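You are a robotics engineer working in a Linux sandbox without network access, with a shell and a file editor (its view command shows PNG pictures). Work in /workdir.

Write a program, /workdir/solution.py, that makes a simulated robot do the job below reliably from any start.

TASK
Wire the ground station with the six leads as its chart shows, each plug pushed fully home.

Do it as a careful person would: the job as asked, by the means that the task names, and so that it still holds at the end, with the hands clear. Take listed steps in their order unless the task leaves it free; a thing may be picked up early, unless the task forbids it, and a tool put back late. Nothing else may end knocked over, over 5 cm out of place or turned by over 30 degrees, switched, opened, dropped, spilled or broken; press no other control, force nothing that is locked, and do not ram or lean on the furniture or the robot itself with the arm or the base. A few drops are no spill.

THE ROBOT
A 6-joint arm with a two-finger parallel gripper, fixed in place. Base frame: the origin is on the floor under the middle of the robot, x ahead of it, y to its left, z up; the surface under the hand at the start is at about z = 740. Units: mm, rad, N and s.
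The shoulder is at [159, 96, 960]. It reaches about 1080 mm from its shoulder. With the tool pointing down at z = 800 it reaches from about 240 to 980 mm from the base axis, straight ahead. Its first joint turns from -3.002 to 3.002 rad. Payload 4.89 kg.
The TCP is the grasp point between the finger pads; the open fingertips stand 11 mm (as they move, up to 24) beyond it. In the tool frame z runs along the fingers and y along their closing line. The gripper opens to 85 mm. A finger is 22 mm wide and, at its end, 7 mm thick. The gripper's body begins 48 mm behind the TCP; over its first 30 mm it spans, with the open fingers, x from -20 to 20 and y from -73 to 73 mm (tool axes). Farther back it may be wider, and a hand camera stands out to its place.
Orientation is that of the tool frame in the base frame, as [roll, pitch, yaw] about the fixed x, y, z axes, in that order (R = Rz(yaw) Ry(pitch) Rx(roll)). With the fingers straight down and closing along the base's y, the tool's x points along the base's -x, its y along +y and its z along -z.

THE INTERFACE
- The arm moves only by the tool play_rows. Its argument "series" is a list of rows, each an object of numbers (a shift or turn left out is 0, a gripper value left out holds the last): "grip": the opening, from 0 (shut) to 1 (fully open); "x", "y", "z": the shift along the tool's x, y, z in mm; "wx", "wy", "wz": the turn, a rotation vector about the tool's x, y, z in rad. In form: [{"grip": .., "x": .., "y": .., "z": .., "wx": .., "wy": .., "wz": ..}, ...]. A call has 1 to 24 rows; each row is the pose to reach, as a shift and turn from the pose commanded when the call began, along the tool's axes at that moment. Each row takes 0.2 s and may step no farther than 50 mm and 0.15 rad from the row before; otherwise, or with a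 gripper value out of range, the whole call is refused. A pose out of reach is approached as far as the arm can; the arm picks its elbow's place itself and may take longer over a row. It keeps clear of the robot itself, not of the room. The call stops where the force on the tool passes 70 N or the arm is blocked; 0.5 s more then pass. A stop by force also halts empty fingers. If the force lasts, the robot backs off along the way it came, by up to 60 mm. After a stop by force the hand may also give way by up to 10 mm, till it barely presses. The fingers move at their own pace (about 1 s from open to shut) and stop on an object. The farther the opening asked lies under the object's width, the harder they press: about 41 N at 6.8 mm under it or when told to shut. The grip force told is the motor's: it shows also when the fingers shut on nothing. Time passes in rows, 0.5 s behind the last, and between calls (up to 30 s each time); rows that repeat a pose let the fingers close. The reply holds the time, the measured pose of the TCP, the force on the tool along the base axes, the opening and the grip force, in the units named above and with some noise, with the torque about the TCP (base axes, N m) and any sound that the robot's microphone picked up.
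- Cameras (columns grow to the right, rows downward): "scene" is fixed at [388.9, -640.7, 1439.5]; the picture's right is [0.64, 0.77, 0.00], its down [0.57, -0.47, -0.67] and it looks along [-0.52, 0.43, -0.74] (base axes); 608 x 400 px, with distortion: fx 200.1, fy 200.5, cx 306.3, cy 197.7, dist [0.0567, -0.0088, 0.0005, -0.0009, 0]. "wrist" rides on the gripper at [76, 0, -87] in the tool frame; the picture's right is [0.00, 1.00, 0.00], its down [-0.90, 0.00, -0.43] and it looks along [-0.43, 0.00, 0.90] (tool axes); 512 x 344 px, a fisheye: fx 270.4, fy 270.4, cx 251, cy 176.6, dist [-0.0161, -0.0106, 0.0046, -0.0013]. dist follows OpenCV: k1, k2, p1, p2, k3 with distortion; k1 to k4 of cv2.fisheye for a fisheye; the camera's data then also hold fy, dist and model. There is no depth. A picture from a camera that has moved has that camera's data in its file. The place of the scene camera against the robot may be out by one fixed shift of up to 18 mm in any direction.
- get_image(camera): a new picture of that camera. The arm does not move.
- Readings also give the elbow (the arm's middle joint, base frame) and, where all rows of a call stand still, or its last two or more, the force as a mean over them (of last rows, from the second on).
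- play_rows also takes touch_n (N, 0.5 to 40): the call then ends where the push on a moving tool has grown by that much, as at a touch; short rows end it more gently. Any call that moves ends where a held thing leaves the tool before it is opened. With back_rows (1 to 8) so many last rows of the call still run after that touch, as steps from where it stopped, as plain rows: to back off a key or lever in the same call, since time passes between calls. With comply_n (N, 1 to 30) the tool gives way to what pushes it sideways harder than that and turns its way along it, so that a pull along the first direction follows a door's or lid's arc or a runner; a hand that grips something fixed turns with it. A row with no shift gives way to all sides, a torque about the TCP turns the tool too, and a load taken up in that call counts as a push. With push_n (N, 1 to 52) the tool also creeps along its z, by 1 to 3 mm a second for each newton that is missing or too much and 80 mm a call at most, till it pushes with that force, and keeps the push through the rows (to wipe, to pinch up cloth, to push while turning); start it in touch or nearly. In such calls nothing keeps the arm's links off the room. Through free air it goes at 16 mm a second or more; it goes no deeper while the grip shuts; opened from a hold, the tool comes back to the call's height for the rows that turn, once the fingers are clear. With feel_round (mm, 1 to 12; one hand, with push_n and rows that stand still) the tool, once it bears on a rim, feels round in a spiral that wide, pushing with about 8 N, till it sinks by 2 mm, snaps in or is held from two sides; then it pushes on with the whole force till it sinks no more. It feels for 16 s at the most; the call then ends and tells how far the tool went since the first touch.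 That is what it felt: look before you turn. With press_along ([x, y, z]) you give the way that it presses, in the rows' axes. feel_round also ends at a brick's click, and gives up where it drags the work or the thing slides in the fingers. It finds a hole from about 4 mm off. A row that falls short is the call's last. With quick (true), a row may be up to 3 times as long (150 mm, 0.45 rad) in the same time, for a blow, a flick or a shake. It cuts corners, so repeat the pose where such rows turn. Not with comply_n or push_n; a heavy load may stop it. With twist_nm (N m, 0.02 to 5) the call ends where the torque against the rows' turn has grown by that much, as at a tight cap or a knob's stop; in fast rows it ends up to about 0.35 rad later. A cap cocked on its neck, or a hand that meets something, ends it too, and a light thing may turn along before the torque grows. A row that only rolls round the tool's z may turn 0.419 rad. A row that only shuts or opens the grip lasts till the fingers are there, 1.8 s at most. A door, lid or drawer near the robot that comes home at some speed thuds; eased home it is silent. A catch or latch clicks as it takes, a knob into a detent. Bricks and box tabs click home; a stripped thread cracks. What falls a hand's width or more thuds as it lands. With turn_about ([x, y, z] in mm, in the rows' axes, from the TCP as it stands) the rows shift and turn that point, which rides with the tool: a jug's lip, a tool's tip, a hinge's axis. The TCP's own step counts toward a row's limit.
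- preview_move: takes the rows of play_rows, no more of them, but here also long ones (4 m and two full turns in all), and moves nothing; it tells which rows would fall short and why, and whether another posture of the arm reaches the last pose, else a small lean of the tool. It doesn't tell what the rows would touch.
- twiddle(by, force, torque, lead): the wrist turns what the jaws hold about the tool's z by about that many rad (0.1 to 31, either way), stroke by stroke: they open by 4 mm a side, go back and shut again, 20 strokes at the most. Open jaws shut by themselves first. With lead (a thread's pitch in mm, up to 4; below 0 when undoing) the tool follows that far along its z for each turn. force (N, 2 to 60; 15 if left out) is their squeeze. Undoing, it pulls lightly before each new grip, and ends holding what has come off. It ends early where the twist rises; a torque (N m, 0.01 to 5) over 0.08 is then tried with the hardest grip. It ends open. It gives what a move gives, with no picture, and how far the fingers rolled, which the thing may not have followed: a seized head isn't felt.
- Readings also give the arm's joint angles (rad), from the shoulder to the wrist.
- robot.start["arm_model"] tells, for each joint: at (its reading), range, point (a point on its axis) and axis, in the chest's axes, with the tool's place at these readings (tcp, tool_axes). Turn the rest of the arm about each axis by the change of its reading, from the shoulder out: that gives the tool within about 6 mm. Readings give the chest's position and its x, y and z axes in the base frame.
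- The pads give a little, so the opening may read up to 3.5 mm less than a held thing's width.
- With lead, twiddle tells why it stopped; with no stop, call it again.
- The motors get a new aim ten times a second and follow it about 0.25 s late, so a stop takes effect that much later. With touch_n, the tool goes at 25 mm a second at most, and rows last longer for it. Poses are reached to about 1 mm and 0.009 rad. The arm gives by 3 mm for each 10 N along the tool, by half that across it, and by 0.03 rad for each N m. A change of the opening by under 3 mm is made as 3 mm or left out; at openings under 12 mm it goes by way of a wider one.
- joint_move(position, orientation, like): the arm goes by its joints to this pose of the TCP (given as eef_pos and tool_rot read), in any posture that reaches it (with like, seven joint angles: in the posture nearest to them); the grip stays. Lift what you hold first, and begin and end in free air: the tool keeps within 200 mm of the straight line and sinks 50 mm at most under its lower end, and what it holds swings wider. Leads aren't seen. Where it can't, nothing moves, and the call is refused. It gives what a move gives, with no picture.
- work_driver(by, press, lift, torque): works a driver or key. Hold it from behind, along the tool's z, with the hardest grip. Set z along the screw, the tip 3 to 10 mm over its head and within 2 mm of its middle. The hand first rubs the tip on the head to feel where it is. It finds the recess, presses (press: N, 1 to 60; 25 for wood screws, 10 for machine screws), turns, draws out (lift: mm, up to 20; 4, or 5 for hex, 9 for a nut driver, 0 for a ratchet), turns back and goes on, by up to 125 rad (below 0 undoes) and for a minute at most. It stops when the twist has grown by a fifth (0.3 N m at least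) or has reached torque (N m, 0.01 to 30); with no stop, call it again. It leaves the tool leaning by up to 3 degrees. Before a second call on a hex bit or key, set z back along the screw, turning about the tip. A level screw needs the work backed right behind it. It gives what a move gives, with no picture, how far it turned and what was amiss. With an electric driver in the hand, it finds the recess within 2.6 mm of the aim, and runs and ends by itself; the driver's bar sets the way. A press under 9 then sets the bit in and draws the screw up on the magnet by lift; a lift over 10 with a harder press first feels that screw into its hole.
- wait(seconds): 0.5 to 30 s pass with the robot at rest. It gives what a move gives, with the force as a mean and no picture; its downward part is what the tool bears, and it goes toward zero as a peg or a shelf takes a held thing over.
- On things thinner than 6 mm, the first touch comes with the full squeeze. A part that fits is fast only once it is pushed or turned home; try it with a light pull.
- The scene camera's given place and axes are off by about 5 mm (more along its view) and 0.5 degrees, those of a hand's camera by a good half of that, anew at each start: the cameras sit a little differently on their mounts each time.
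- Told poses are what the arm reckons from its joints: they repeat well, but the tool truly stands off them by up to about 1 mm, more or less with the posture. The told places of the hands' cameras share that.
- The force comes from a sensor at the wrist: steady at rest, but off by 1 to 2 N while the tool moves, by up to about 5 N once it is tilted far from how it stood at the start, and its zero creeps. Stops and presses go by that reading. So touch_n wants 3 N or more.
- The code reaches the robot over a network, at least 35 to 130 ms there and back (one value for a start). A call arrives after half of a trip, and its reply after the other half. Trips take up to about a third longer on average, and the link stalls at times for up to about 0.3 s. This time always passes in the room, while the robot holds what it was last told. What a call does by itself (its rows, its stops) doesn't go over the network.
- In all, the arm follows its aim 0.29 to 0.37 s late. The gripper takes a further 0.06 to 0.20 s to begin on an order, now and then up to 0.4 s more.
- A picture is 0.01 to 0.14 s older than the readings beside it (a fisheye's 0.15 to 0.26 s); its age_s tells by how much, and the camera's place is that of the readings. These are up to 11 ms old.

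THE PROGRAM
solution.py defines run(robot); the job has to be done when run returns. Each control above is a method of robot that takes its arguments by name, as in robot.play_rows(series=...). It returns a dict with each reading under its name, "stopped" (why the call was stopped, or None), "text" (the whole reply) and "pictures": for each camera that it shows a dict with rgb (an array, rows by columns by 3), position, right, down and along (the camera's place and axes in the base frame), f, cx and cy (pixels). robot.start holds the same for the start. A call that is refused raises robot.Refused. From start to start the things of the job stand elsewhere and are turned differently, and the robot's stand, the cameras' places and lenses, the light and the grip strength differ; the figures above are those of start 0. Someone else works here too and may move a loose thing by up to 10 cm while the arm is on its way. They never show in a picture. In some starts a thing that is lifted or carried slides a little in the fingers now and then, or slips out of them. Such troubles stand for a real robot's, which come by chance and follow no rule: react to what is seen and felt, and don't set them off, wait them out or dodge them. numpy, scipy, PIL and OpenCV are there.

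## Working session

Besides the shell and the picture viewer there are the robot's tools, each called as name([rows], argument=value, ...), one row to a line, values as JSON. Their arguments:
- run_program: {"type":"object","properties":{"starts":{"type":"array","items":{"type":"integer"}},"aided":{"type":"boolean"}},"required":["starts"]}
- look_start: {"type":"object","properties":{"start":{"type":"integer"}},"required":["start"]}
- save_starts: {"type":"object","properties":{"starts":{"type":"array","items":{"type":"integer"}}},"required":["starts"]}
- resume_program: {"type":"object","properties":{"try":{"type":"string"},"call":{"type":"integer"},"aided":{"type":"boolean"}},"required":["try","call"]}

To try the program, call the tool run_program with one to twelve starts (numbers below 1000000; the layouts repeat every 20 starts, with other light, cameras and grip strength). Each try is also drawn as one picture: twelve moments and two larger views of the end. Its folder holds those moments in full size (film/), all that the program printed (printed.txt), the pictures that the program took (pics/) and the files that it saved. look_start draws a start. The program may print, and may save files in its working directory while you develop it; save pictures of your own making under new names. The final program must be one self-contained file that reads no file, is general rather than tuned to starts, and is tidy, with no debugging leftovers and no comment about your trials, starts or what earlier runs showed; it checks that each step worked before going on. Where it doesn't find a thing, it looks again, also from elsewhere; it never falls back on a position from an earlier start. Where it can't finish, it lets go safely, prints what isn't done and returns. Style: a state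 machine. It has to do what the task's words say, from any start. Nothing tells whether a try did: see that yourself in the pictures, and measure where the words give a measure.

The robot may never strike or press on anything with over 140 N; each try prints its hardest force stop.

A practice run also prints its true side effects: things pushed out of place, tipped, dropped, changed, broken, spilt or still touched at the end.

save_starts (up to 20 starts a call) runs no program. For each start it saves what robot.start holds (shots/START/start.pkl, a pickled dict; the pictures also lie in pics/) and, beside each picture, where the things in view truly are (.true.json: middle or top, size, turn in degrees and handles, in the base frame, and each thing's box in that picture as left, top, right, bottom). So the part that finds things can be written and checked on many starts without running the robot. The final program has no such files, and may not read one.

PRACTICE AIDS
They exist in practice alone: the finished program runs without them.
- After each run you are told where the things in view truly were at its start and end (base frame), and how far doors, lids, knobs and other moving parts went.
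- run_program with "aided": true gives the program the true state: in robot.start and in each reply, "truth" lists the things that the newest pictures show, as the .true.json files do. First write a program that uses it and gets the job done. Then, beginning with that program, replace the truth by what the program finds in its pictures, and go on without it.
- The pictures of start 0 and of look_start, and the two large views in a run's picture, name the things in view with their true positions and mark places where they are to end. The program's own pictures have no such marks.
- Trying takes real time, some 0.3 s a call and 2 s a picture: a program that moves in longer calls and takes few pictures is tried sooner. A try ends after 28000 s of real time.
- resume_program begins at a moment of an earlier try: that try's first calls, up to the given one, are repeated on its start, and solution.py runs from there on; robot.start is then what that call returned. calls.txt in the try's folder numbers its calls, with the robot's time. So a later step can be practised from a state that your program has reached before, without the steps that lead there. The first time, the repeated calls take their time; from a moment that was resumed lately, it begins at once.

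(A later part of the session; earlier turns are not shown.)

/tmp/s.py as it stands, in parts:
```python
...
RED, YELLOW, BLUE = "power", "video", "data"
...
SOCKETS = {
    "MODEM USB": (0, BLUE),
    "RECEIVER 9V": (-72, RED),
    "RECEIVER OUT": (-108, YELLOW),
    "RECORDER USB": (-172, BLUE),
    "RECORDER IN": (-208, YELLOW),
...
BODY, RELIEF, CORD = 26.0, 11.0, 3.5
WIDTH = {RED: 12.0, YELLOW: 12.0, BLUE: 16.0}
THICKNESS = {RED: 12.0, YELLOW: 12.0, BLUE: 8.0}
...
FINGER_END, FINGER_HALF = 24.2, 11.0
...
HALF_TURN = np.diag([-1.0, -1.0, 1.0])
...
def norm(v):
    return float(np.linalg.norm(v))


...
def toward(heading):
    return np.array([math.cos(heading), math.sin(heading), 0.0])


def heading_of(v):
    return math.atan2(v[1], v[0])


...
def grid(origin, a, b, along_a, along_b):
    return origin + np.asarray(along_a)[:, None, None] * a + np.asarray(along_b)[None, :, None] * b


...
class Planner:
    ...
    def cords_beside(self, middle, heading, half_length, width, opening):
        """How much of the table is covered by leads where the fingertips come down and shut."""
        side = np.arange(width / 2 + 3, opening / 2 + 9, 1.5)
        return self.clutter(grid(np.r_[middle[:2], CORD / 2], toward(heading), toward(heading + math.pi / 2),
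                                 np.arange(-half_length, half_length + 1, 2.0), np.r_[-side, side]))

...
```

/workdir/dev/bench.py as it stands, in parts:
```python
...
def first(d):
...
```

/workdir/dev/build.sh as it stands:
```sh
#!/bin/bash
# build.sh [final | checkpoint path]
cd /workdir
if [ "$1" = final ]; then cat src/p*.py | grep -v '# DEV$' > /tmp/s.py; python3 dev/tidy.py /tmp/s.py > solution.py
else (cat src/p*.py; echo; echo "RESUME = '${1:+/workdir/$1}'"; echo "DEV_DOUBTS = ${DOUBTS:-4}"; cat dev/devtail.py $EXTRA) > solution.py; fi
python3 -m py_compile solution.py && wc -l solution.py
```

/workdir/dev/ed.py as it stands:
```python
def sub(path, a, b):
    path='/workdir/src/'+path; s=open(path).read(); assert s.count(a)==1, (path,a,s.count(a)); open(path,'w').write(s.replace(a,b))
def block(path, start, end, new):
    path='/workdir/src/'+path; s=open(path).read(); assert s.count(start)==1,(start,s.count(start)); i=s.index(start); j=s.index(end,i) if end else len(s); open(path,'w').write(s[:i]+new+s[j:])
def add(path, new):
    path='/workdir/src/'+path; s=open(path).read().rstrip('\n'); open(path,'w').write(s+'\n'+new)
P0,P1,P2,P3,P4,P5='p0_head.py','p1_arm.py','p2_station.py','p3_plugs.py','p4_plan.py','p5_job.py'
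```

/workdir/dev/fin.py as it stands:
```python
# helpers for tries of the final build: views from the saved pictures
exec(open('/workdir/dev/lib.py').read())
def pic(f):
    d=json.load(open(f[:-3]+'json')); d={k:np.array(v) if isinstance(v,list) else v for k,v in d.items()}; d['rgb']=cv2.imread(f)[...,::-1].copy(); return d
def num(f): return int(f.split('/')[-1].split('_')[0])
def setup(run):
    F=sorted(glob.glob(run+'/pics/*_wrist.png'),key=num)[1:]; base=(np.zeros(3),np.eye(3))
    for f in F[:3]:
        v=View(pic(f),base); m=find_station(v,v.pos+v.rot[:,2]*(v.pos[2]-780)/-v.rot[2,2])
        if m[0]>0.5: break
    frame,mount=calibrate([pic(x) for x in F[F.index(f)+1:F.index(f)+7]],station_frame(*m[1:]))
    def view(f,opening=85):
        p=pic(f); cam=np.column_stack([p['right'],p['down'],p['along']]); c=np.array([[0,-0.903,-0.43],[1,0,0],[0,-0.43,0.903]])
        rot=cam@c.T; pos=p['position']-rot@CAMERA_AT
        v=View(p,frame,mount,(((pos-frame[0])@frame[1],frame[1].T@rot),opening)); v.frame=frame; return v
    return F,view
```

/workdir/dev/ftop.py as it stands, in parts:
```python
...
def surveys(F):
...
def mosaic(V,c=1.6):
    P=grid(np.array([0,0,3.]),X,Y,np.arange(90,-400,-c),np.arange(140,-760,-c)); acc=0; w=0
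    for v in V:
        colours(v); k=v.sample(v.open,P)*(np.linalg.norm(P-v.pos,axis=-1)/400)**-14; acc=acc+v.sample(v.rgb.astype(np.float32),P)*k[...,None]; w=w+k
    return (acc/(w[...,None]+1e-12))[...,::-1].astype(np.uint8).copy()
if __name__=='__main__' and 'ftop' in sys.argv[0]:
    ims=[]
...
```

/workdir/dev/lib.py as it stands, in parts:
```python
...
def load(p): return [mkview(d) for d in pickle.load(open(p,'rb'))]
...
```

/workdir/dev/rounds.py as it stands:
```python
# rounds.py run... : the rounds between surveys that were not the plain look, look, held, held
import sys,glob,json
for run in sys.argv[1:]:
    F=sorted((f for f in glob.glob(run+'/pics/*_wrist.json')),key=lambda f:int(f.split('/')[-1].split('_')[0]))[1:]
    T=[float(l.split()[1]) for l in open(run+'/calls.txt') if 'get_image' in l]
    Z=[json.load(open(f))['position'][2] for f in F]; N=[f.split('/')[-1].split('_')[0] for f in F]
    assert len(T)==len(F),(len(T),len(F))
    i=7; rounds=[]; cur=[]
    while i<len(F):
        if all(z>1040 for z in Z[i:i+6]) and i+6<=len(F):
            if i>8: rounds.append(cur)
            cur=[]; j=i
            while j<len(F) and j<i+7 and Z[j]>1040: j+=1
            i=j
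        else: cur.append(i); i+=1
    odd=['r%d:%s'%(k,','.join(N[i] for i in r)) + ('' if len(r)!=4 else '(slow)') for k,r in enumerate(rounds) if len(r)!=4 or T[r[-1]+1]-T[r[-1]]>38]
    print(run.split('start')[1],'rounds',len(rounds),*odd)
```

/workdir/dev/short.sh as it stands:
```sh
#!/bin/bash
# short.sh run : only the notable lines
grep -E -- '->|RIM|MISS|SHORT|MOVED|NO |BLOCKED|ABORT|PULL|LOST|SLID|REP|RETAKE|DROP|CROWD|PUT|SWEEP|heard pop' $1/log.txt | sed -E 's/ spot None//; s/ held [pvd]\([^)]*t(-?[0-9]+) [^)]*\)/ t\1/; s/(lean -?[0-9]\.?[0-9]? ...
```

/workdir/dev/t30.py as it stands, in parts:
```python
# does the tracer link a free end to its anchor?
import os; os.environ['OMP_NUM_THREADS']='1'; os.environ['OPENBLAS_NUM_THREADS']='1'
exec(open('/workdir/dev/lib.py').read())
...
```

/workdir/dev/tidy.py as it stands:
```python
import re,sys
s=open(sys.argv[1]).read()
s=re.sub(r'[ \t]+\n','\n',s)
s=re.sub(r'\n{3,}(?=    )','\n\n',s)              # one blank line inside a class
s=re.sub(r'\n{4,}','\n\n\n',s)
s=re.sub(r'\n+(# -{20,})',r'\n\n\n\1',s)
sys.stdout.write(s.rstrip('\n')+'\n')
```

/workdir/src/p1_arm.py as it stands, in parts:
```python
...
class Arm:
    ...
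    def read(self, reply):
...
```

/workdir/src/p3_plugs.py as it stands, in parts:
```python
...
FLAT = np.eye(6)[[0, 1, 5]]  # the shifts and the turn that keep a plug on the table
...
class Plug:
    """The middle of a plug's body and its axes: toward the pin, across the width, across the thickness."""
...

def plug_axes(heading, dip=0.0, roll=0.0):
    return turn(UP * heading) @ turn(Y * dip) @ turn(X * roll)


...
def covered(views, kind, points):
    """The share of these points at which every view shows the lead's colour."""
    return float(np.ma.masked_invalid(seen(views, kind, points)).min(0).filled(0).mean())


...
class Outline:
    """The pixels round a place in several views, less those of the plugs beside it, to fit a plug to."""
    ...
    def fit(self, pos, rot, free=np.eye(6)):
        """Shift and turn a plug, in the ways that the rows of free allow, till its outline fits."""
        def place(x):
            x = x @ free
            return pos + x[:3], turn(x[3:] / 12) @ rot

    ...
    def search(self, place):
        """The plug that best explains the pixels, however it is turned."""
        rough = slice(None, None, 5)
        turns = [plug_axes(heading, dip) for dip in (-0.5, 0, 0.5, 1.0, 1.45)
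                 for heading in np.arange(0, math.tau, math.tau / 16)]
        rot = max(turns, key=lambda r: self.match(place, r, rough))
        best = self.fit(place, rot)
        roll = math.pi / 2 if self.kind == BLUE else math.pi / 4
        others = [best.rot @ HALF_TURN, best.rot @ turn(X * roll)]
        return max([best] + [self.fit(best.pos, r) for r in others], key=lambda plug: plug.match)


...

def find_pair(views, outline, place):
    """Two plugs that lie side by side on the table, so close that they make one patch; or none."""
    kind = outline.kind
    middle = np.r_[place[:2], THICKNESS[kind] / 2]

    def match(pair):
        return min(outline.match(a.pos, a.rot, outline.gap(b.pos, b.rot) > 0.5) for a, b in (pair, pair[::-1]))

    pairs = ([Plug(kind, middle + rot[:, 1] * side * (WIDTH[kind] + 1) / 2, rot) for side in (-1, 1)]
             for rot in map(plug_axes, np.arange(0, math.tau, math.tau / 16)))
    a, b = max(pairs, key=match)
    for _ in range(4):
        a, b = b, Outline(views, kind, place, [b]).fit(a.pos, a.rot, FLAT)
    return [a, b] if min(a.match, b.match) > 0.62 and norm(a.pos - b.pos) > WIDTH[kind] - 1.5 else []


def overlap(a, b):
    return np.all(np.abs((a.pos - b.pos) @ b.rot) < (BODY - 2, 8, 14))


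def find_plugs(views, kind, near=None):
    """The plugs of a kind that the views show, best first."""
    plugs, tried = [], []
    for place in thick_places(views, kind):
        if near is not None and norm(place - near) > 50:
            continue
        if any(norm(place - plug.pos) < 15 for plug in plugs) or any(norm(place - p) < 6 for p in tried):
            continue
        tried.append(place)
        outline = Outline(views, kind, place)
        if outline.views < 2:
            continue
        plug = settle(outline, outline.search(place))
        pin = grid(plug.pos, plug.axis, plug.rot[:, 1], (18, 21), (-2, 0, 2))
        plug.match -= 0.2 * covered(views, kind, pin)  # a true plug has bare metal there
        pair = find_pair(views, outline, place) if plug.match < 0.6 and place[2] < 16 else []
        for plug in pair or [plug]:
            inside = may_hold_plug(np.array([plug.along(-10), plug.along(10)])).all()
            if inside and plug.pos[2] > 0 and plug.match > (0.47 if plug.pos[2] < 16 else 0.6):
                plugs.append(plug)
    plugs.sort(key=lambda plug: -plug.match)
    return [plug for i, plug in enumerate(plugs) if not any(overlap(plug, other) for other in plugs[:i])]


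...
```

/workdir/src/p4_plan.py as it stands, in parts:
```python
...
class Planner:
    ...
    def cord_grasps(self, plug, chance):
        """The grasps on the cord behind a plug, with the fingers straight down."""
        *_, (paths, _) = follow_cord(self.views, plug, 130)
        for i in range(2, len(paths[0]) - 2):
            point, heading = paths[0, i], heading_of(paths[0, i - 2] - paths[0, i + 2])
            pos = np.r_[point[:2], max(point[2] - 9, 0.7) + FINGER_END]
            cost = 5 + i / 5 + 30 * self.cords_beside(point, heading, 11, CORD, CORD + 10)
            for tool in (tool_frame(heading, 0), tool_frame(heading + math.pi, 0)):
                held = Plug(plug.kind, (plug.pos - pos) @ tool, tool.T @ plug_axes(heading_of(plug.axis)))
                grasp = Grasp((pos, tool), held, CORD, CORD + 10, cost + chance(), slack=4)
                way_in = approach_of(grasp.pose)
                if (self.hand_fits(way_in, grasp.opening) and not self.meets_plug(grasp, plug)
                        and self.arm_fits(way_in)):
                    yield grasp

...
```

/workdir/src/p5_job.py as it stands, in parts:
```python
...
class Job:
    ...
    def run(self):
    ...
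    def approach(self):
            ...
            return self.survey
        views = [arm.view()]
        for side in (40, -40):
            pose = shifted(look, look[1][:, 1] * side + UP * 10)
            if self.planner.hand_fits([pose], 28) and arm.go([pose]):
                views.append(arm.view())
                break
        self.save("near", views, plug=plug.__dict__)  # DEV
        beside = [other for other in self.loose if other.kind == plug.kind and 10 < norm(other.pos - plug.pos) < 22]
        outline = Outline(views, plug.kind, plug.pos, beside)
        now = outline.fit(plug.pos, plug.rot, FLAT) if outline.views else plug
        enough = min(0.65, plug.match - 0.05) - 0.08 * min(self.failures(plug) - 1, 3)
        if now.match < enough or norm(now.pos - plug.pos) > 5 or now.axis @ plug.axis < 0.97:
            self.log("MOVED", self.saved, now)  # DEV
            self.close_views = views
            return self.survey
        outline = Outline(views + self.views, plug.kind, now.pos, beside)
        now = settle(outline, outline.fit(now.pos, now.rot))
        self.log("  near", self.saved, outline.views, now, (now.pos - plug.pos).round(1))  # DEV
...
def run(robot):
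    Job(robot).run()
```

```bash
cd /workdir && python3 - <<'EOF'
exec(open('dev/ed.py').read())
block(P3,'def find_pair(','def overlap(','''def find_pair(views, patch):
    """Two plugs that lie side by side on the table, so close that they make one patch; or none."""
    kind, pairs = patch.kind, []
    middle = np.r_[patch.pos[:2], THICKNESS[kind] / 2]
    for rot in map(plug_axes, heading_of(patch.axis) + np.arange(4) * math.pi / 4):
        a, b = (Plug(kind, middle + rot[:, 1] * side * WIDTH[kind] / 2, rot) for side in (-1, 1))
        for _ in range(4):
            outline = Outline(views, kind, middle, [b])
            if outline.views < 2:
                return []
            a, b = b, max((outline.fit(a.pos, r, FLAT) for r in (a.rot, a.rot @ HALF_TURN)), key=match_of)
        if norm((a.pos - b.pos) @ a.rot[:, 1]) > WIDTH[kind] - 2 and min(a.match, b.match) > 0.68:
            pairs.append([a, b])
    return max(pairs, key=lambda pair: sum(map(match_of, pair)), default=[])


''')
sub(P3,'find_pair(views, outline, place) if plug.match < 0.6 and place[2] < 16 else []','find_pair(views, plug) if plug.match < 0.6 and plug.pos[2] < 16 else []')
sub(P3,'def plug_axes(','''def match_of(plug):
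    return plug.match


def plug_axes(''')
sub(P3,'key=lambda plug: plug.match)','key=match_of)')
sub(P3,'plugs.sort(key=lambda plug: -plug.match)','plugs.sort(key=match_of, reverse=True)')
EOF
cat > dev/pair.py <<'EOF'
exec(open('/workdir/dev/ftop.py').read().split("if __name__")[0])
F,view=setup('runs/035_start119'); S=surveys(F)
for k in range(9,33,1):
    V=[view(f) for f in S[k]]
    t=time.time(); P=[p for p in find_plugs(V,YELLOW) if p.pos[2]<40]; print(k,'%.1fs'%(time.time()-t),P)
EOF
python3 dev/pair.py; cat dev/devtail.py
```

```text
9 7.1s [v(-242.9 -181.2 6.0 h32 t-0 r0 m0.83), v(-242.0 -195.3 6.0 h33 t-0 r0 m0.82)]
10 8.4s [v(-243.0 -181.2 6.0 h32 t-0 r0 m0.83), v(-242.1 -195.4 6.0 h33 t-0 r0 m0.83)]
11 8.9s [v(-242.9 -181.2 6.0 h32 t-0 r0 m0.83), v(-241.9 -195.3 6.0 h33 t-0 r0 m0.81)]
12 10.0s [v(-242.8 -181.3 6.0 h32 t-0 r0 m0.82), v(-241.7 -195.8 6.0 h33 t-0 r0 m0.81)]
13 9.6s [v(-242.8 -181.1 6.0 h32 t-0 r0 m0.84), v(-241.8 -195.3 6.0 h33 t-0 r0 m0.83)]
14 14.4s [v(-242.7 -181.1 6.0 h32 t-0 r0 m0.83), v(-241.7 -195.6 6.0 h33 t-0 r0 m0.82)]
15 8.2s [v(-242.6 -180.9 6.0 h32 t-0 r0 m0.83), v(-241.7 -195.1 6.0 h33 t-0 r0 m0.81)]
16 3.7s [v(-242.5 -181.1 6.0 h32 t-0 r0 m0.83), v(-241.7 -195.4 6.0 h33 t-0 r0 m0.82)]
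17 10.2s [v(-242.6 -181.0 6.0 h32 t-0 r0 m0.83), v(-241.7 -195.5 6.0 h33 t-0 r0 m0.82)]
18 6.5s [v(-242.8 -181.2 6.0 h32 t-0 r0 m0.82), v(-242.1 -195.5 6.0 h33 t-0 r0 m0.81)]
19 6.3s [v(-242.0 -195.4 6.0 h33 t-0 r0 m0.82), v(-242.9 -181.1 6.0 h32 t-0 r0 m0.82)]
20 6.6s [v(-241.9 -195.4 6.0 h33 t-0 r0 m0.84), v(-242.9 -181.2 6.0 h32 t-0 r0 m0.84)]
21 5.8s [v(-242.8 -181.2 6.0 h32 t-0 r0 m0.83), v(-241.7 -195.3 6.0 h33 t-0 r0 m0.83)]
22 7.5s [v(-242.8 -181.2 6.0 h32 t-0 r0 m0.81), v(-241.8 -195.6 6.0 h33 t-0 r0 m0.81)]
23 4.0s [v(-242.7 -181.0 6.0 h33 t-0 r0 m0.83), v(-242.1 -195.3 6.0 h33 t-0 r0 m0.82)]
24 10.3s [v(-242.9 -181.2 6.0 h32 t-0 r0 m0.83), v(-241.9 -195.7 6.0 h33 t-0 r0 m0.82)]
25 5.9s [v(-243.0 -181.1 6.0 h32 t-0 r0 m0.83), v(-242.1 -195.3 6.0 h33 t-0 r0 m0.83), v(-308.2 -229.8 9.8 h27 t17 r-30 m0.49)]
26 3.3s [v(-241.7 -195.2 6.0 h33 t-0 r0 m0.84), v(-242.9 -181.2 6.0 h32 t-0 r0 m0.83)]
27 5.8s [v(-245.7 -182.0 6.0 h37 t-0 r0 m0.82), v(-242.8 -195.1 6.0 h33 t-0 r0 m0.80), v(-296.0 -224.3 6.8 h34 t14 r-0 m0.60)]
28 5.7s [v(-245.5 -181.9 6.0 h37 t-0 r0 m0.81), v(-242.5 -195.3 6.0 h33 t-0 r0 m0.80), v(-294.7 -223.9 7.5 h34 t11 r-8 m0.60)]
29 6.1s [v(-245.5 -181.9 6.0 h37 t-0 r0 m0.83), v(-243.0 -195.3 6.0 h33 t-0 r0 m0.82), v(-299.5 -226.7 6.7 h-137 t-10 r-28 m0.57)]
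30 4.6s [v(-245.8 -182.1 6.0 h37 t-0 r0 m0.81), v(-243.0 -195.2 6.0 h33 t-0 r0 m0.78), v(-293.9 -223.0 7.3 h34 t11 r26 m0.57)]
31 8.7s [v(-245.8 -182.2 6.0 h37 t-0 r0 m0.82), v(-242.9 -195.7 6.0 h33 t-0 r0 m0.79), v(-298.6 -226.7 7.9 h34 t15 r-9 m0.55)]
32 3.9s [v(-215.3 -152.3 6.0 h78 t-0 r0 m0.90), v(-191.4 -162.7 6.0 h85 t-0 r0 m0.90)]


class Counting:
    def __init__(self, robot, n=0):
        self.__dict__.update(_robot=robot, n=n, start=robot.start, Refused=robot.Refused)

    def __getattr__(self, name):
        f = getattr(self._robot, name)
        def call(**k):
            self.__dict__["n"] += 1
            return f(**k)
        return call


class DevJob(Job):
    def checkpoint(self):
        d = {k: v for k, v in self.__dict__.items() if k not in ("robot", "arm", "views", "close_views", "planner", "locate", "loose")}
        a = {k: v for k, v in self.arm.__dict__.items() if k not in ("robot", "reply", "kin", "truth")}
        import copyreg
        def plain(o):
            if isinstance(o, (Plug, Grasp, Plan)): return (type(o).__name__, {k: plain(v) for k, v in o.__dict__.items()}, "obj")
            if isinstance(o, list): return [plain(x) for x in o]
            if isinstance(o, dict): return {k: plain(v) for k, v in o.items()}
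            return o
        start = {k: v for k, v in self.robot.start.items() if k not in ("pictures", "truth")}
        pickle.dump((plain(d), a, start), open("c%04d.pkl" % self.robot.n, "wb"))
        self.log("[call %d]" % self.robot.n)

    def survey(self):
        self.checkpoint()
        if self.doubts >= DEV_DOUBTS:
            self.log("ABORT")
            return self.finish
        return Job.survey(self)

    def restore(self, path):
        d, a, start = pickle.load(open(path, "rb"))
        def full(o):
            if isinstance(o, tuple) and len(o) == 3 and isinstance(o[2], str) and o[2] == "obj":
                return globals()[o[0]](**{k: full(v) for k, v in o[1].items()})
            if isinstance(o, list): return [full(x) for x in o]
            if isinstance(o, dict): return {k: full(v) for k, v in o.items()}
            return o
        self.__dict__.update(full(d))
        self.arm.__dict__.update(a)
        self.arm.kin = Kinematics(start, self.arm.frame)
        self.arm.read(self.arm.reply)
        self.robot.__dict__.update(start=start, n=int(path[-8:-4]))
        self.doubts = min(self.doubts, 1)
        self.locate = self.survey


def run(robot):
    if RESUME:
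        import types
        reply = robot.start
        robot = Counting(robot)
        robot.__dict__["start"] = dict(pickle.load(open(RESUME, "rb"))[2], **{k: v for k, v in reply.items() if k != "arm_model"})
        job = DevJob(robot)
        job.restore(RESUME)
    else:
        job = DevJob(Counting(robot))
    job.run()
```

```bash
cd /workdir && cat dev/t27.py; grep -n "get_image" runs/035_start119/calls.txt | sed -n '95,125p'; head -3 runs/035_start119/calls.txt; ls runs/035_start119 | head; du -sh runs; df -h /workdir | tail -1
```

```text
# offline: run choose on saved surveys.  args run:n ...
exec(open('/workdir/dev/lib.py').read())
for a in sys.argv[1:]:
    run,n=a.split(':'); V,pl,_=loadv(glob.glob(f'runs/{run}/v{int(n):03d}_*')[0]); s=int(run.split('start')[1])
    R=FakeRobot(s); j=Job(R); j.log=lambda *a:print(*[str(x) for x in a]); j.arm.use_frame(*V[0].frame); j.views=V; j.arm.aim=V[-1].hand[0]
    j.plugged={n:None for n in pl}
    if os.environ.get('ONLY'): j.tries={l:(0 if os.environ['ONLY'] in l else 99) for l in CHART}
    t=time.time(); j.find_loose(); j.attempts=[np.array(x) for x in eval(os.environ.get("ATT","[]"))]; j.doubts=len(j.attempts); print(a,j.choose().__name__,'%.1fs'%(time.time()-t))
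451:451 653.3 s get_image
470:470 678.5 s get_image
473:473 680.7 s get_image
476:476 683.1 s get_image
479:479 685.3 s get_image
482:482 687.7 s get_image
485:485 690.0 s get_image
488:488 692.2 s get_image
493:493 709.3 s get_image
496:496 710.7 s get_image
502:502 720.8 s get_image
508:508 736.8 s get_image
590:590 841.5 s get_image
593:593 843.7 s get_image
596:596 846.0 s get_image
599:599 848.4 s get_image
602:602 850.6 s get_image
605:605 853.0 s get_image
608:608 855.2 s get_image
612:612 869.7 s get_image
615:615 871.1 s get_image
621:621 881.2 s get_image
625:625 887.8 s get_image
642:642 910.7 s get_image
645:645 912.9 s get_image
648:648 915.3 s get_image
651:651 917.5 s get_image
654:654 920.0 s get_image
657:657 922.2 s get_image
660:660 924.4 s get_image
663:663 932.7 s get_image
1 2.6 s preview_move
2 5.5 s play_rows
3 5.6 s get_image
calls.txt
film
film.png
pics
printed.txt
solution.py
9.5G	runs
/dev/vda        252G   11G   71G  14% /
```

```bash
cd /workdir && python3 dev/ftop.py runs/035_start119 0 1 2 9 27 32; python3 dev/rounds.py runs/035_start119
```

```text
119 rounds 34 r8:540,543,550,556(slow) r10: r11: r12: r13: r14: r15: r16: r17: r18: r19: r20: r21: r22: r23: r24: r25:1039,1042 r26:1078,1081 r27:1121,1124 r28:1151,1154 r29:1184,1187 r30:1217,1220 r31:1249,1252
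```

View /workdir/view/a.png

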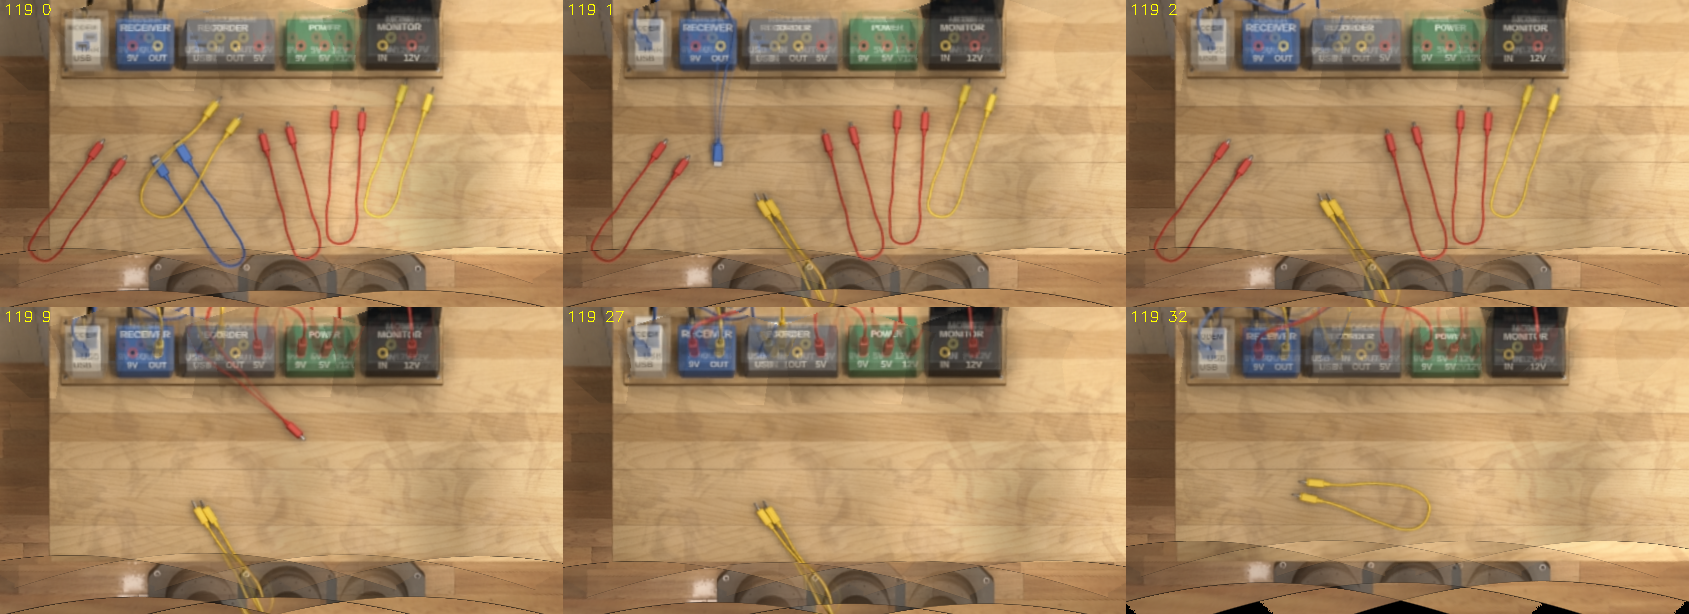

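```bash
cd /workdir && cat > dev/first.py <<'EOF'
import os; os.environ['OMP_NUM_THREADS']='1'; os.environ['OPENBLAS_NUM_THREADS']='1'
exec(open('/workdir/dev/ftop.py').read().split("if __name__")[0])
import multiprocessing as mp
def one(run):
    F,view=setup(run); S=surveys(F); V=[view(f) for f in S[0]]
    pickle.dump([{k:x for k,x in v.__dict__.items() if k not in ('colours','open')} for v in V],open(run+'/first.pkl','wb'))
    im=mosaic(V,1.9)[45:-20]; cv2.putText(im,run.split('start')[1],(3,14),0,0.5,(0,255,255),1); return im
if __name__=='__main__':
    with mp.Pool(2) as p: ims=p.map(one,sys.argv[1:],1)
    while len(ims)%4: ims.append(ims[0]*0)
    cv2.imwrite('view/a.png',np.vstack([np.hstack(ims[i:i+4]) for i in range(0,len(ims),4)]))
EOF
time python3 dev/first.py runs/034_* runs/035_*
```

```text
real	0m37.444s
user	1m3.636s
sys	0m10.068s
```

View /workdir/view/a.png

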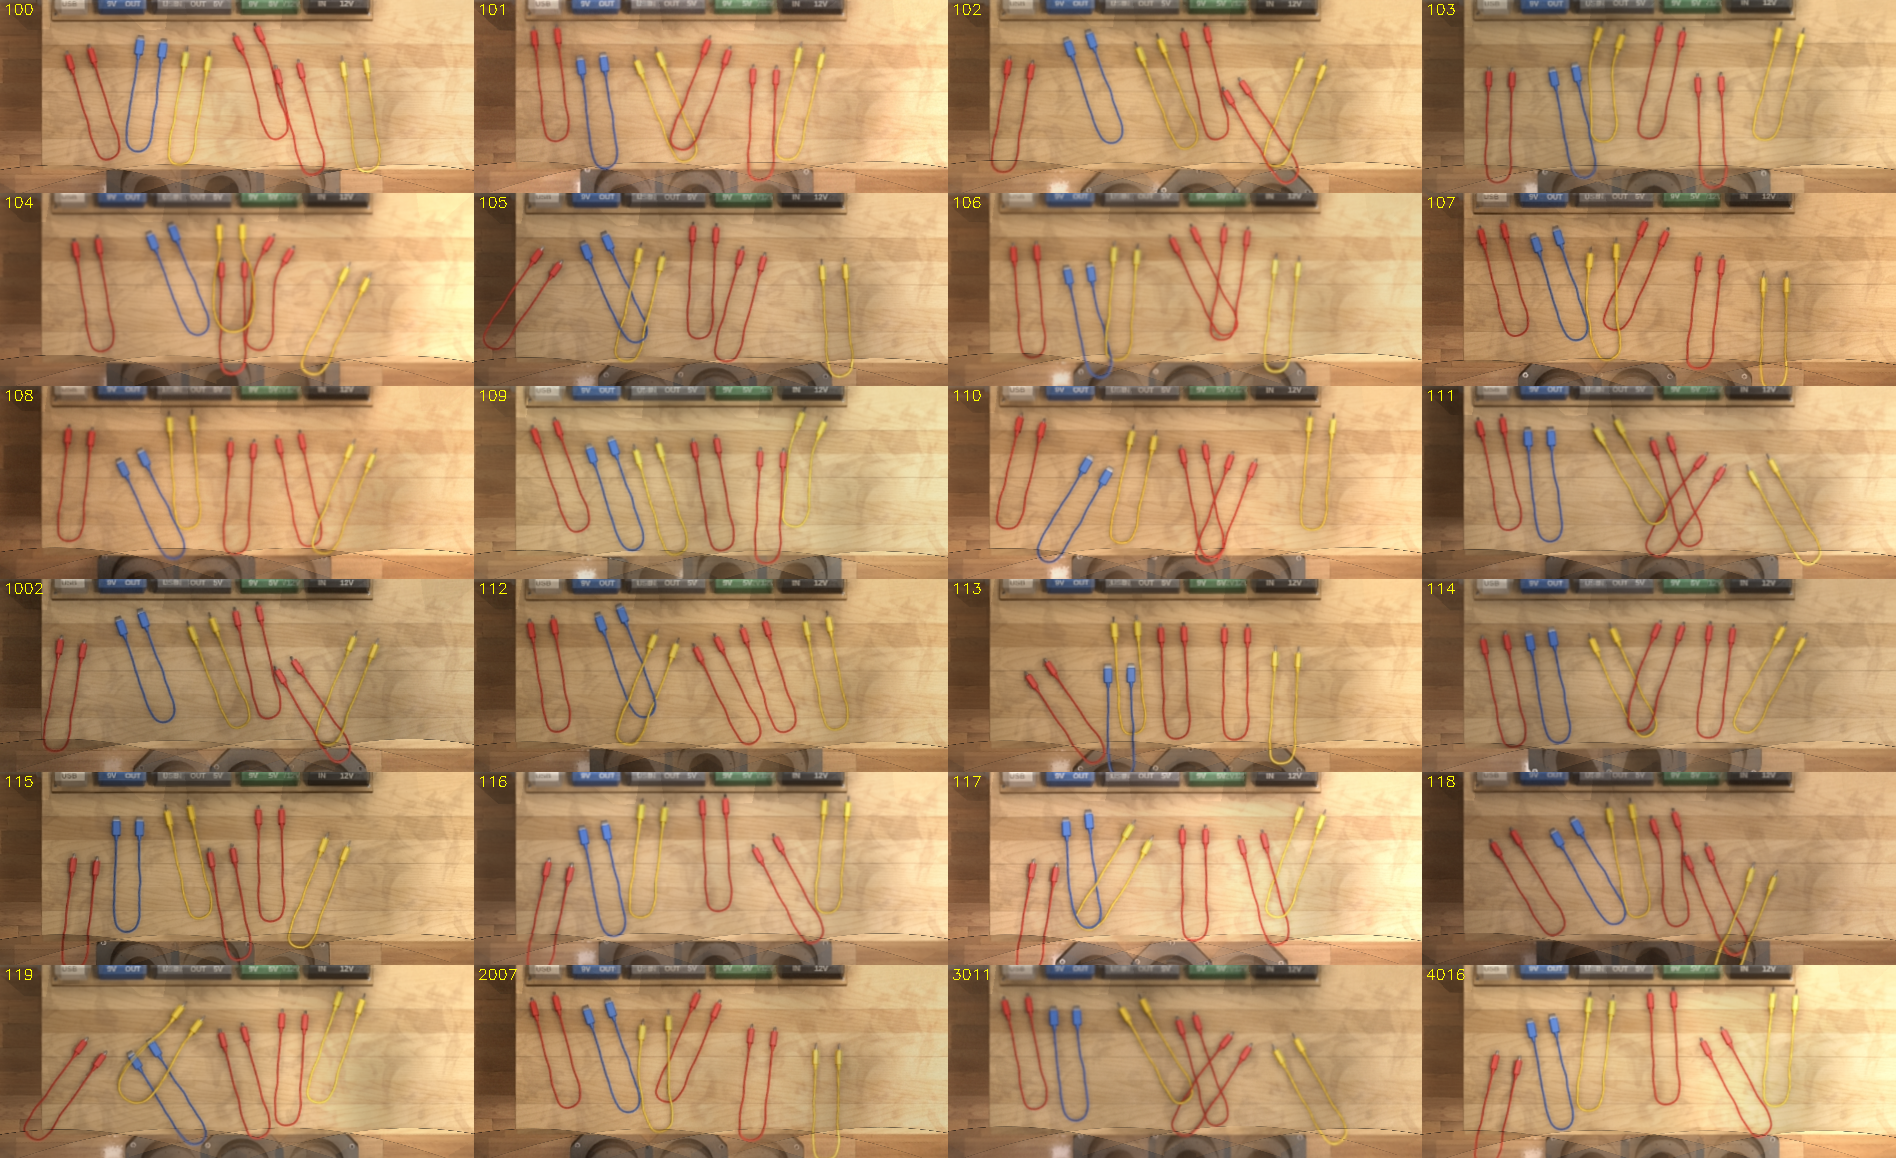

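save_starts(starts=[119])

```text
shots/119: start.pkl, pics/000_scene.true.json, pics/000_wrist.true.json
```

```bash
cd /workdir && python3 - <<'EOF'
exec(open('dev/ed.py').read())
sub(P3,'''    middle = np.r_[patch.pos[:2], THICKNESS[kind] / 2]
    for rot in map(''','''    middle = np.r_[patch.pos[:2], THICKNESS[kind] / 2]
    span = np.linspace(-8, 8, 7)
    if patch.pos[2] > 16 or covered(views, kind, grid(middle, patch.axis, patch.rot[:, 1], span, span)) < 0.6:
        return []
    for rot in map(''')
sub(P3,'find_pair(views, plug) if plug.match < 0.6 and plug.pos[2] < 16 else []','find_pair(views, plug) if plug.match < 0.6 else []')
EOF
cat > dev/pair.py <<'EOF'
exec(open('/workdir/dev/ftop.py').read().split("if __name__")[0])
F,view=setup('runs/035_start119'); S=surveys(F)
fp=find_pair
def find_pair(views,patch):
    span = np.linspace(-8, 8, 7); middle=np.r_[patch.pos[:2],6]
    print('   ',patch,'%.2f'%covered(views, patch.kind, grid(middle, patch.axis, patch.rot[:, 1], span, span)),'%.2f'%covered(views, patch.kind, grid(middle, X,Y, span, span)))
    return fp(views,patch)
for k in range(9,33,3):
    V=[view(f) for f in S[k]]
    t=time.time(); P=[p for p in find_plugs(V,YELLOW) if p.pos[2]<40]; print(k,'%.1fs'%(time.time()-t),P)
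print([ (k,num(s[0])) for k,s in enumerate(S)])
EOF
python3 dev/pair.py | awk '!/ (5|6|7|8|9)[0-9]\.[0-9] h/'
```

```text
    v(-243.3 -186.8 7.1 h22 t-9 r-24 m0.43) 0.97 0.96
    v(-313.1 -233.2 11.6 h26 t17 r62 m0.46) 0.24 0.14
    v(-299.7 -224.5 9.4 h27 t16 r59 m0.38) 0.22 0.19
    v(-288.7 -215.3 6.0 h-138 t-0 r0 m0.23) 0.23 0.22
    v(3.1 -242.1 35.7 h-178 t-57 r8 m0.58) 0.00 0.00
9 3.7s [v(-242.9 -181.2 6.0 h32 t-0 r0 m0.83), v(-242.0 -195.3 6.0 h33 t-0 r0 m0.82)]
    v(-243.0 -187.4 7.9 h21 t-9 r56 m0.42) 0.98 0.92
    v(-302.5 -226.7 7.9 h-135 t-6 r27 m0.37) 0.14 0.19
    v(-304.6 -229.7 5.7 h44 t-16 r61 m0.36) 0.20 0.20
    v(-302.5 -228.2 5.9 h44 t-15 r-33 m0.33) 0.17 0.20
    v(-252.7 -197.4 9.5 h-116 t29 r53 m0.49) 0.80 0.79
    v(-323.9 -238.3 15.3 h-143 t-6 r-17 m0.39) 0.08 0.04
    v(-288.6 -218.1 4.0 h-179 t83 r54 m0.23) 0.01 0.26
12 5.3s [v(-242.8 -181.3 6.0 h32 t-0 r0 m0.82), v(-241.7 -195.8 6.0 h33 t-0 r0 m0.81)]
    v(-243.2 -186.1 7.6 h23 t-8 r-40 m0.44) 0.96 0.94
    v(-302.3 -226.1 8.3 h-135 t-8 r26 m0.36) 0.14 0.17
    v(-279.7 -211.6 3.9 h158 t79 r34 m0.21) 0.00 0.21
    v(-300.7 -225.2 9.6 h27 t16 r-33 m0.37) 0.14 0.18
    v(-317.2 -235.5 14.2 h26 t13 r15 m0.35) 0.13 0.08
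15 3.5s [v(-242.6 -180.9 6.0 h32 t-0 r0 m0.83), v(-241.7 -195.1 6.0 h33 t-0 r0 m0.81)]
    v(-243.3 -186.9 7.1 h22 t-9 r64 m0.43) 1.00 0.97
    v(-304.5 -229.1 8.5 h-159 t-2 r31 m0.36) 0.14 0.19
    v(-282.9 -213.8 7.2 h24 t12 r-51 m0.24) 0.11 0.24
    v(-314.4 -233.9 11.3 h25 t18 r59 m0.45) 0.19 0.11
    v(-307.4 -229.6 10.1 h26 t18 r60 m0.40) 0.23 0.16
    v(4.2 -242.7 34.4 h175 t-56 r15 m0.58) 0.00 0.00
18 3.3s [v(-242.8 -181.2 6.0 h32 t-0 r0 m0.82), v(-242.1 -195.5 6.0 h33 t-0 r0 m0.81)]
    v(-243.1 -186.3 8.5 h23 t-10 r-71 m0.43) 1.00 0.97
    v(-322.5 -238.6 16.5 h25 t11 r33 m0.43) 0.11 0.04
    v(-302.4 -227.8 5.7 h44 t-15 r-23 m0.30) 0.20 0.21
    v(-318.5 -236.5 15.6 h25 t11 r33 m0.40) 0.15 0.08
21 2.9s [v(-242.8 -181.2 6.0 h32 t-0 r0 m0.83), v(-241.7 -195.3 6.0 h33 t-0 r0 m0.83)]
    v(-243.4 -186.8 7.2 h23 t-9 r-43 m0.42) 0.93 0.92
    v(-301.0 -226.9 5.5 h44 t-14 r57 m0.35) 0.20 0.21
    v(-303.3 -227.1 9.4 h27 t16 r-32 m0.38) 0.12 0.19
    v(-324.9 -238.9 15.1 h-143 t-7 r-17 m0.41) 0.07 0.03
    v(-315.0 -234.1 12.4 h26 t15 r10 m0.37) 0.15 0.10
    v(-290.2 -219.0 8.2 h25 t12 r-41 m0.33) 0.18 0.27
24 3.7s [v(-242.9 -181.2 6.0 h32 t-0 r0 m0.83), v(-241.9 -195.7 6.0 h33 t-0 r0 m0.82)]
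    v(-244.9 -187.9 6.0 h25 t-0 r0 m0.38) 0.97 0.97
    v(-296.0 -224.3 6.8 h34 t14 r-0 m0.60) 0.39 0.44
    v(-303.3 -229.7 7.2 h33 t17 r-5 m0.58) 0.33 0.41
    v(-284.0 -216.2 6.1 h34 t7 r37 m0.55) 0.20 0.35
    v(3.6 -241.8 34.8 h-171 t-56 r2 m0.56) 0.00 0.00
27 3.3s [v(-245.7 -182.0 6.0 h37 t-0 r0 m0.82), v(-242.8 -195.1 6.0 h33 t-0 r0 m0.80), v(-296.0 -224.3 6.8 h34 t14 r-0 m0.60)]
    v(-250.4 -194.5 6.0 h-163 t-0 r0 m0.26) 0.96 0.94
    v(-293.9 -223.0 7.3 h34 t11 r26 m0.57) 0.39 0.39
    v(-302.6 -229.4 6.8 h34 t18 r-9 m0.56) 0.31 0.39
    v(3.3 -242.5 35.2 h178 t-58 r13 m0.59) 0.00 0.00
30 2.7s [v(-245.8 -182.1 6.0 h37 t-0 r0 m0.81), v(-243.0 -195.2 6.0 h33 t-0 r0 m0.78), v(-293.9 -223.0 7.3 h34 t11 r26 m0.57)]
[(0, 30), (1, 99), (2, 158), (3, 225), (4, 281), (5, 342), (6, 396), (7, 461), (8, 517), (9, 641), (10, 694), (11, 716), (12, 737), (13, 758), (14, 780), (15, 801), (16, 823), (17, 844), (18, 865), (19, 887), (20, 908), (21, 929), (22, 951), (23, 972), (24, 993), (25, 1014), (26, 1047), (27, 1097), (28, 1128), (29, 1158), (30, 1192), (31, 1224), (32, 1266), (33, 1327), (34, 1382)]
```

```bash
cd /workdir && python3 - <<'EOF'
exec(open('dev/ed.py').read())
sub(P3,'''    span = np.linspace(-8, 8, 7)
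    if patch.pos[2] > 16 or covered(views, kind, grid(middle, patch.axis, patch.rot[:, 1], span, span)) < 0.6:
''','''    if covered(views, kind, grid(middle, X, Y, range(-8, 9, 2), range(-8, 9, 2))) < 0.65:
''')
sub(P4,'''            point, heading = paths[0, i], heading_of(paths[0, i - 2] - paths[0, i + 2])
            pos = np.r_[point[:2], max(point[2] - 9, 0.7) + FINGER_END]
            cost = 5 + i / 5 + 30 * self.cords_beside(point, heading, 11, CORD, CORD + 10)
''','''            heading = heading_of(paths[0, i - 2] - paths[0, i + 2])
            points = [paths[0, i] + toward(heading + math.pi / 2) * shift for shift in (0, 2, -2, 4, -4)]
            costs = [5 + i / 5 + k / 5 + 30 * self.cords_beside(point, heading, 11, CORD + 3, CORD + 9)
                     for k, point in enumerate(points)]
            cost, point = min(costs), points[np.argmin(costs)]
            pos = np.r_[point[:2], max(point[2] - 9, 0.7) + FINGER_END]
''')
sub(P5,'''        beside = [other for other in self.loose if other.kind == plug.kind and 10 < norm(other.pos - plug.pos) < 22]
''','''        beside = [other for other in self.loose
                  if other.kind == plug.kind and other is not plug and norm(other.pos - plug.pos) < 22]
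''')
EOF
sed -n 694,720p runs/035_start119/calls.txt | head -30; sed -n 686,694p runs/035_start119/calls.txt
cat > dev/mkck.py <<'EOF'
# mkck.py run call unplugged... : a checkpoint for a try of the final build
exec(open('/workdir/dev/ftop.py').read().split("if __name__")[0])
run,call=sys.argv[1],int(sys.argv[2]); s=run.split('start')[1]
F,view=setup(run); v=view(F[8])
cells={n:c.cell_contents for n,c in zip(view.__code__.co_freevars,view.__closure__)}
start={k:x for k,x in pickle.load(open(f'shots/{s}/start.pkl','rb')).items() if k not in ('pictures','truth')}
d=dict(plugged={n:None for n in SOCKETS if n not in sys.argv[3:]})
pickle.dump((d,dict(frame=cells['frame'],mount=cells['mount']),start),open(f'{run}/c{call:04d}.pkl','wb'))
EOF
python3 dev/mkck.py runs/035_start119 714 "MONITOR IN" "RECORDER OUT"; ls runs/035_start119
```

```text
694 960.6 s preview_move
695 962.7 s play_rows
696 962.8 s get_image
697 962.8 s preview_move
698 965.0 s play_rows
699 965.1 s get_image
700 965.1 s preview_move
701 967.2 s play_rows
702 967.3 s get_image
703 971.0 s preview_move
704 972.3 s play_rows
705 972.4 s get_image
706 972.4 s preview_move
707 974.5 s play_rows
708 974.6 s get_image
709 974.7 s preview_move
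710 976.8 s play_rows
711 976.8 s get_image
712 976.9 s preview_move
713 979.0 s play_rows
714 979.0 s get_image
715 979.1 s preview_move
716 981.2 s play_rows
717 981.2 s get_image
718 981.3 s preview_move
719 983.6 s play_rows
720 983.7 s get_image
686 956.1 s play_rows
687 956.1 s get_image
688 956.2 s preview_move
689 958.3 s play_rows
690 958.4 s get_image
691 958.4 s preview_move
692 960.5 s play_rows
693 960.6 s get_image
694 960.6 s preview_move
c0714.pkl
calls.txt
film
film.png
first.pkl
pics
printed.txt
solution.py
```

```bash
cd /workdir && mv runs/035_start119/c0714.pkl runs/035_start119/c0713.pkl && python3 - <<'EOF'
s=open('dev/devtail.py').read()
s=s.replace("        self.arm.read(self.arm.reply)\n","        self.arm.read(self.arm.reply)\n        if 'aim' not in a: self.arm.aim = self.arm.pose\n")
open('dev/devtail.py','w').write(s)
EOF
DOUBTS=12 dev/build.sh runs/035_start119/c0713.pkl
```

```text
1717 solution.py
```

resume_program(try="035_start119", call=713)

```text
start 119: the program ran to its end; ended at 1218 s after 185 calls; force stops 0; side effects: none; picture: runs/037_start119/film.png
truly, at the start (base frame, mm): power lead middle [644.0, -102.0, 742.0]; power plug middle [684.0, -210.0, 746.0], turned 9.0 degrees; power plug middle [641.0, -217.0, 746.0], turned 9.0 degrees; power lead middle [393.0, -372.0, 743.0]; power plug middle [502.0, -410.0, 746.0], turned 60.0 degrees; power plug middle [480.0, -448.0, 746.0], turned 60.0 degrees; power lead middle [358.0, -444.0, 743.0]; power plug middle [449.0, -515.0, 746.0], turned 41.0 degrees; power plug middle [416.0, -544.0, 746.0], turned 41.0 degrees; video lead middle [564.0, -278.0, 746.0]; video plug middle [600.0, -389.0, 746.0], turned 7.0 degrees; video plug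 middle [556.0, -395.0, 746.0], turned 7.0 degrees; video lead middle [332.0, -527.0, 743.0]; video plug middle [403.0, -621.0, 746.0], turned 26.0 degrees; video plug middle [363.0, -641.0, 746.0], turned 26.0 degrees; data lead middle [476.0, -260.0, 742.0]
truly, at the end (base frame, mm): power lead middle [672.0, -469.0, 859.0]; power plug middle [748.0, -359.0, 797.0], turned 45.0 degrees; power plug middle [562.0, -547.0, 797.0], turned -134.0 degrees; power lead middle [615.0, -586.0, 815.0]; power plug middle [604.0, -503.0, 797.0], turned 44.0 degrees; power plug middle [537.0, -570.0, 797.0], turned -135.0 degrees; power lead middle [523.0, -679.0, 859.0]; power plug middle [433.0, -675.0, 797.0], turned -135.0 degrees; power plug middle [513.0, -594.0, 797.0], turned -135.0 degrees; video lead middle [575.0, -608.0, 857.0]; video plug middle [628.0, -479.0, 795.0], turned 44.0 degrees; video plug middle [463.0, -645.0, 795.0], turned 45.0 degrees; video lead middle [738.0, -415.0, 847.0]; video plug middle [652.0, -455.0, 795.0], turned -135.0 degrees; video plug middle [723.0, -385.0, 795.0], turned -135.0 degrees; data lead middle [747.0, -415.0, 816.0]
All six leads are plugged in.
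```

```bash
cd /workdir && cut -c1-260 runs/037_start119/log.txt; cat dev/sum.sh
```

```text
979 [call 713]
995 survey 1 n 7 scene 1
995   seats -0.1 -1.6 -1.3 0.7 -1.3 -1.1 0.0 -1.3 0.3 -1.5 / 0
995 -> MONITOR IN v(-242.9 -181.1 6.0 h33 t-0 r0 m0.81) spot v(-180.0 -181.1 6.0 h23 t-0 r0 m0.00) held v(-48.0 -1.3 18.9 h-178 t-0 r-0 m0.00) w 3.5 13.5 cost 14.0 lean None None
1012   near 2 7 v(-242.6 -181.0 6.0 h32 t-0 r0 m0.84) [0.2 0.1 0. ]
1020   down True [-1.8 -0.4  3.7] [0.2 0.  2.5]
1022   shut 2.8 [-0.4 -0.2  0.6] [ 0.2 -0.1  2.9]
1032 [call 756]
1050 survey 3 n 7 scene 2
1050   seats 0.2 -1.5 -0.9 -1.1 -1.5 -1.1 -0.0 -1.1 -0.5 -1.9 / 0
1050 -> MONITOR IN v(-236.7 -201.6 6.0 h29 t-0 r0 m0.85) spot None held v(-2.2 0.0 24.4 h0 t-36 r0 m0.00) w 12.0 28.0 cost 0.5 lean 0 [-135. -436.    6.]
1069   near 4 9 v(-236.2 -201.2 6.0 h29 t-0 r0 m0.92) [0.4 0.4 0. ]
1076   down False [-0.1 -1.3 -0.2] [ 0.  -0.3  0.2]
1079   shut 12.0 [-0.1 -1.3 -0.2] [ 0.  -0.3  0.2]
1081    held 5 12.0 slide 2.0
1102   carried [-180. -476.  560.] 12.0 [-0.7 -2.2 -0.6] scene 3
1102    held 6 12.0 slide -2.0
1117      heard snap [ -22. -475.   70.]
1120   push 15.5/0 13.7/4 11.6/4 10.3/6 7.9/6 7.4/10 6.7/13 6.2/17 5.3/21 rock 1.0/12S 1.0/18 1.0/21 [-0.9  0.9] [-0.8  0.3]
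1121   eased 1.0 [-1.3 -2.5 -0.3]
1125 [call 818]
1145 survey 7 n 7 scene 4
1145   seats 0.4 -1.3 -0.9 -0.3 -1.4 -0.7 -0.1 -0.8 -0.1 -1.0 -1.8 / 0
1145   ends v(-111.6 -432.7 6.9 h168 t10 r12 m0.82) 0.6 off [23.  3.  1.]
1145 -> RECORDER OUT v(-111.6 -432.7 6.9 h168 t10 r12 m0.82) spot None held v(-1.6 0.0 23.6 h0 t-36 r0 m0.00) w 12.0 28.0 cost 0.0 lean 0 None
1158   near 8 8 v(-111.9 -432.7 7.2 h169 t9 r16 m0.91) [-0.3  0.   0.3]
1163   down False [-1.3  1.1  1.3] [ 0.2 -0.2 -0.2]
1166   shut 12.0 [-1.3  1.2  1.4] [ 0.2 -0.2 -0.2]
1168    held 9 12.0 slide 0.5
1174   carried [ -75. -242.  109.] 12.0 [-0.5 -2.  -0.5] scene 5
1174    held 10 12.0 slide 0.0
1188      heard snap [ -21. -241.   70.]
1191   push 14.9/0 12.9/0 11.8/2 9.9/6 7.3/6 7.2/10 6.3/14 5.7/18 rock 1.0/8S 0.9/14 0.9/18 0.9/24 [-1.2  1. ] [-0.1 -0.7]
1193   eased 0.9 [ 0.6 -0.9  2.3]
1197 [call 875]
1218 survey 11 n 7 scene 6
1218   seats -0.3 -1.4 -0.8 0.8 -1.5 -1.0 -1.1 0.2 -1.1 0.4 -1.0 -1.5 / 0
#!/bin/bash
for d in "$@"; do echo "== ${d##*start}:" $(dev/short.sh $d 100 | grep -v -- 'RIM' | sed -E 's/-> ([A-Z]+ [A-Z0-9]+) .*spot.*/RESTAGE \1/; s/.*BLOCKED.*dropped.*/-> /' | grep -v -- '-> ' | tr '\n' ';') "rims" $(grep -c RIM $d/log.txt); done
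```

```bash
cd /workdir && time python3 dev/bench.py 2>&1 | cut -c1-420; DOUBTS=12 dev/build.sh; cat dev/short.sh
```

```text
('029_start54', 25, 'video') [v(-121.8 -578.0 6.0 h-29 t-0 r0 m0.90), v(-101.1 -539.1 6.0 h-29 t-0 r0 m0.88), v(-111.2 -252.3 6.8 h48 t-11 r17 m0.69), v(-130.5 -246.4 8.0 h77 t-2 r21 m0.64)]
('029_start54', 41, 'video') [v(-111.0 -253.0 6.6 h46 t-12 r-11 m0.71), v(-129.7 -245.1 6.0 h75 t-0 r0 m0.69), v(-148.0 -300.9 1.7 h79 t6 r-5 m0.50)]
('029_start54', 43, 'video') [v(-129.7 -245.3 6.0 h73 t-0 r0 m0.79), v(-110.5 -253.6 6.0 h45 t-0 r0 m0.72), v(-71.2 -664.6 1.0 h128 t-45 r41 m0.50)]
('029_start54', 55, 'video') [v(-144.2 -197.8 6.0 h48 t-0 r0 m0.79), v(-137.8 -216.5 6.0 h22 t-0 r0 m0.75), v(-203.6 -256.3 2.4 h-140 t5 r-8 m0.51), v(-228.3 -281.0 6.0 h66 t-0 r0 m0.48)]
('028_start66', 21, 'power') [p(-120.8 -353.1 8.6 h-86 t9 r-31 m0.52)]
('028_start66', 27, 'power') [p(-127.6 -317.4 9.7 h-165 t14 r1 m0.84), p(-104.7 -356.9 6.0 h22 t-0 r0 m0.79), p(-121.8 -340.6 6.0 h51 t-0 r0 m0.75)]
('029_start58', 37, 'power') [p(-112.4 -289.2 7.3 h-141 t3 r6 m0.79)]
('029_start58', 67, 'video') [v(-193.4 -483.0 6.0 h-11 t-0 r0 m0.85), v(-207.9 -523.6 6.0 h-21 t-0 r0 m0.83)]
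power missed [] match pct 0,5,50 [0.74, 0.82, 0.88] err mean [-0.97, -0.33, -0.24] sd [0.98, 1.13, 0.44] notflat 0 / 144 ghosts [p(-192.2 -397.4 1.0 h17 t-0 r-1 m0.51), p(-200.2 -399.9 0.9 h15 t1 r-1 m0.50)]
video missed [] match pct 0,5,50 [0.77, 0.82, 0.89] err mean [-3.29, -0.63, -0.23] sd [1.18, 1.05, 0.44] notflat 0 / 96 ghosts []
data missed [] match pct 0,5,50 [0.72, 0.88, 0.91] err mean [0.7, -0.78, -0.41] sd [0.2, 0.7, 0.03] notflat 1 / 48 ghosts []
1717 solution.py
#!/bin/bash
# short.sh run : only the notable lines
grep -E -- '->|RIM|MISS|SHORT|MOVED|NO |BLOCKED|ABORT|PULL|LOST|SLID|REP|RETAKE|DROP|CROWD|PUT|SWEEP|heard pop' $1/log.txt | sed -E 's/ spot None//; s/ held [pvd]\([^)]*t(-?[0-9]+) [^)]*\)/ t\1/; s/(lean -?[0-9]\.?[0-9]?)[0-9]*/\1/; s/ \[\[.*//' | cut -c1-${2:-150}
real	1m46.979s
user	3m30.909s
sys	0m0.338s
```

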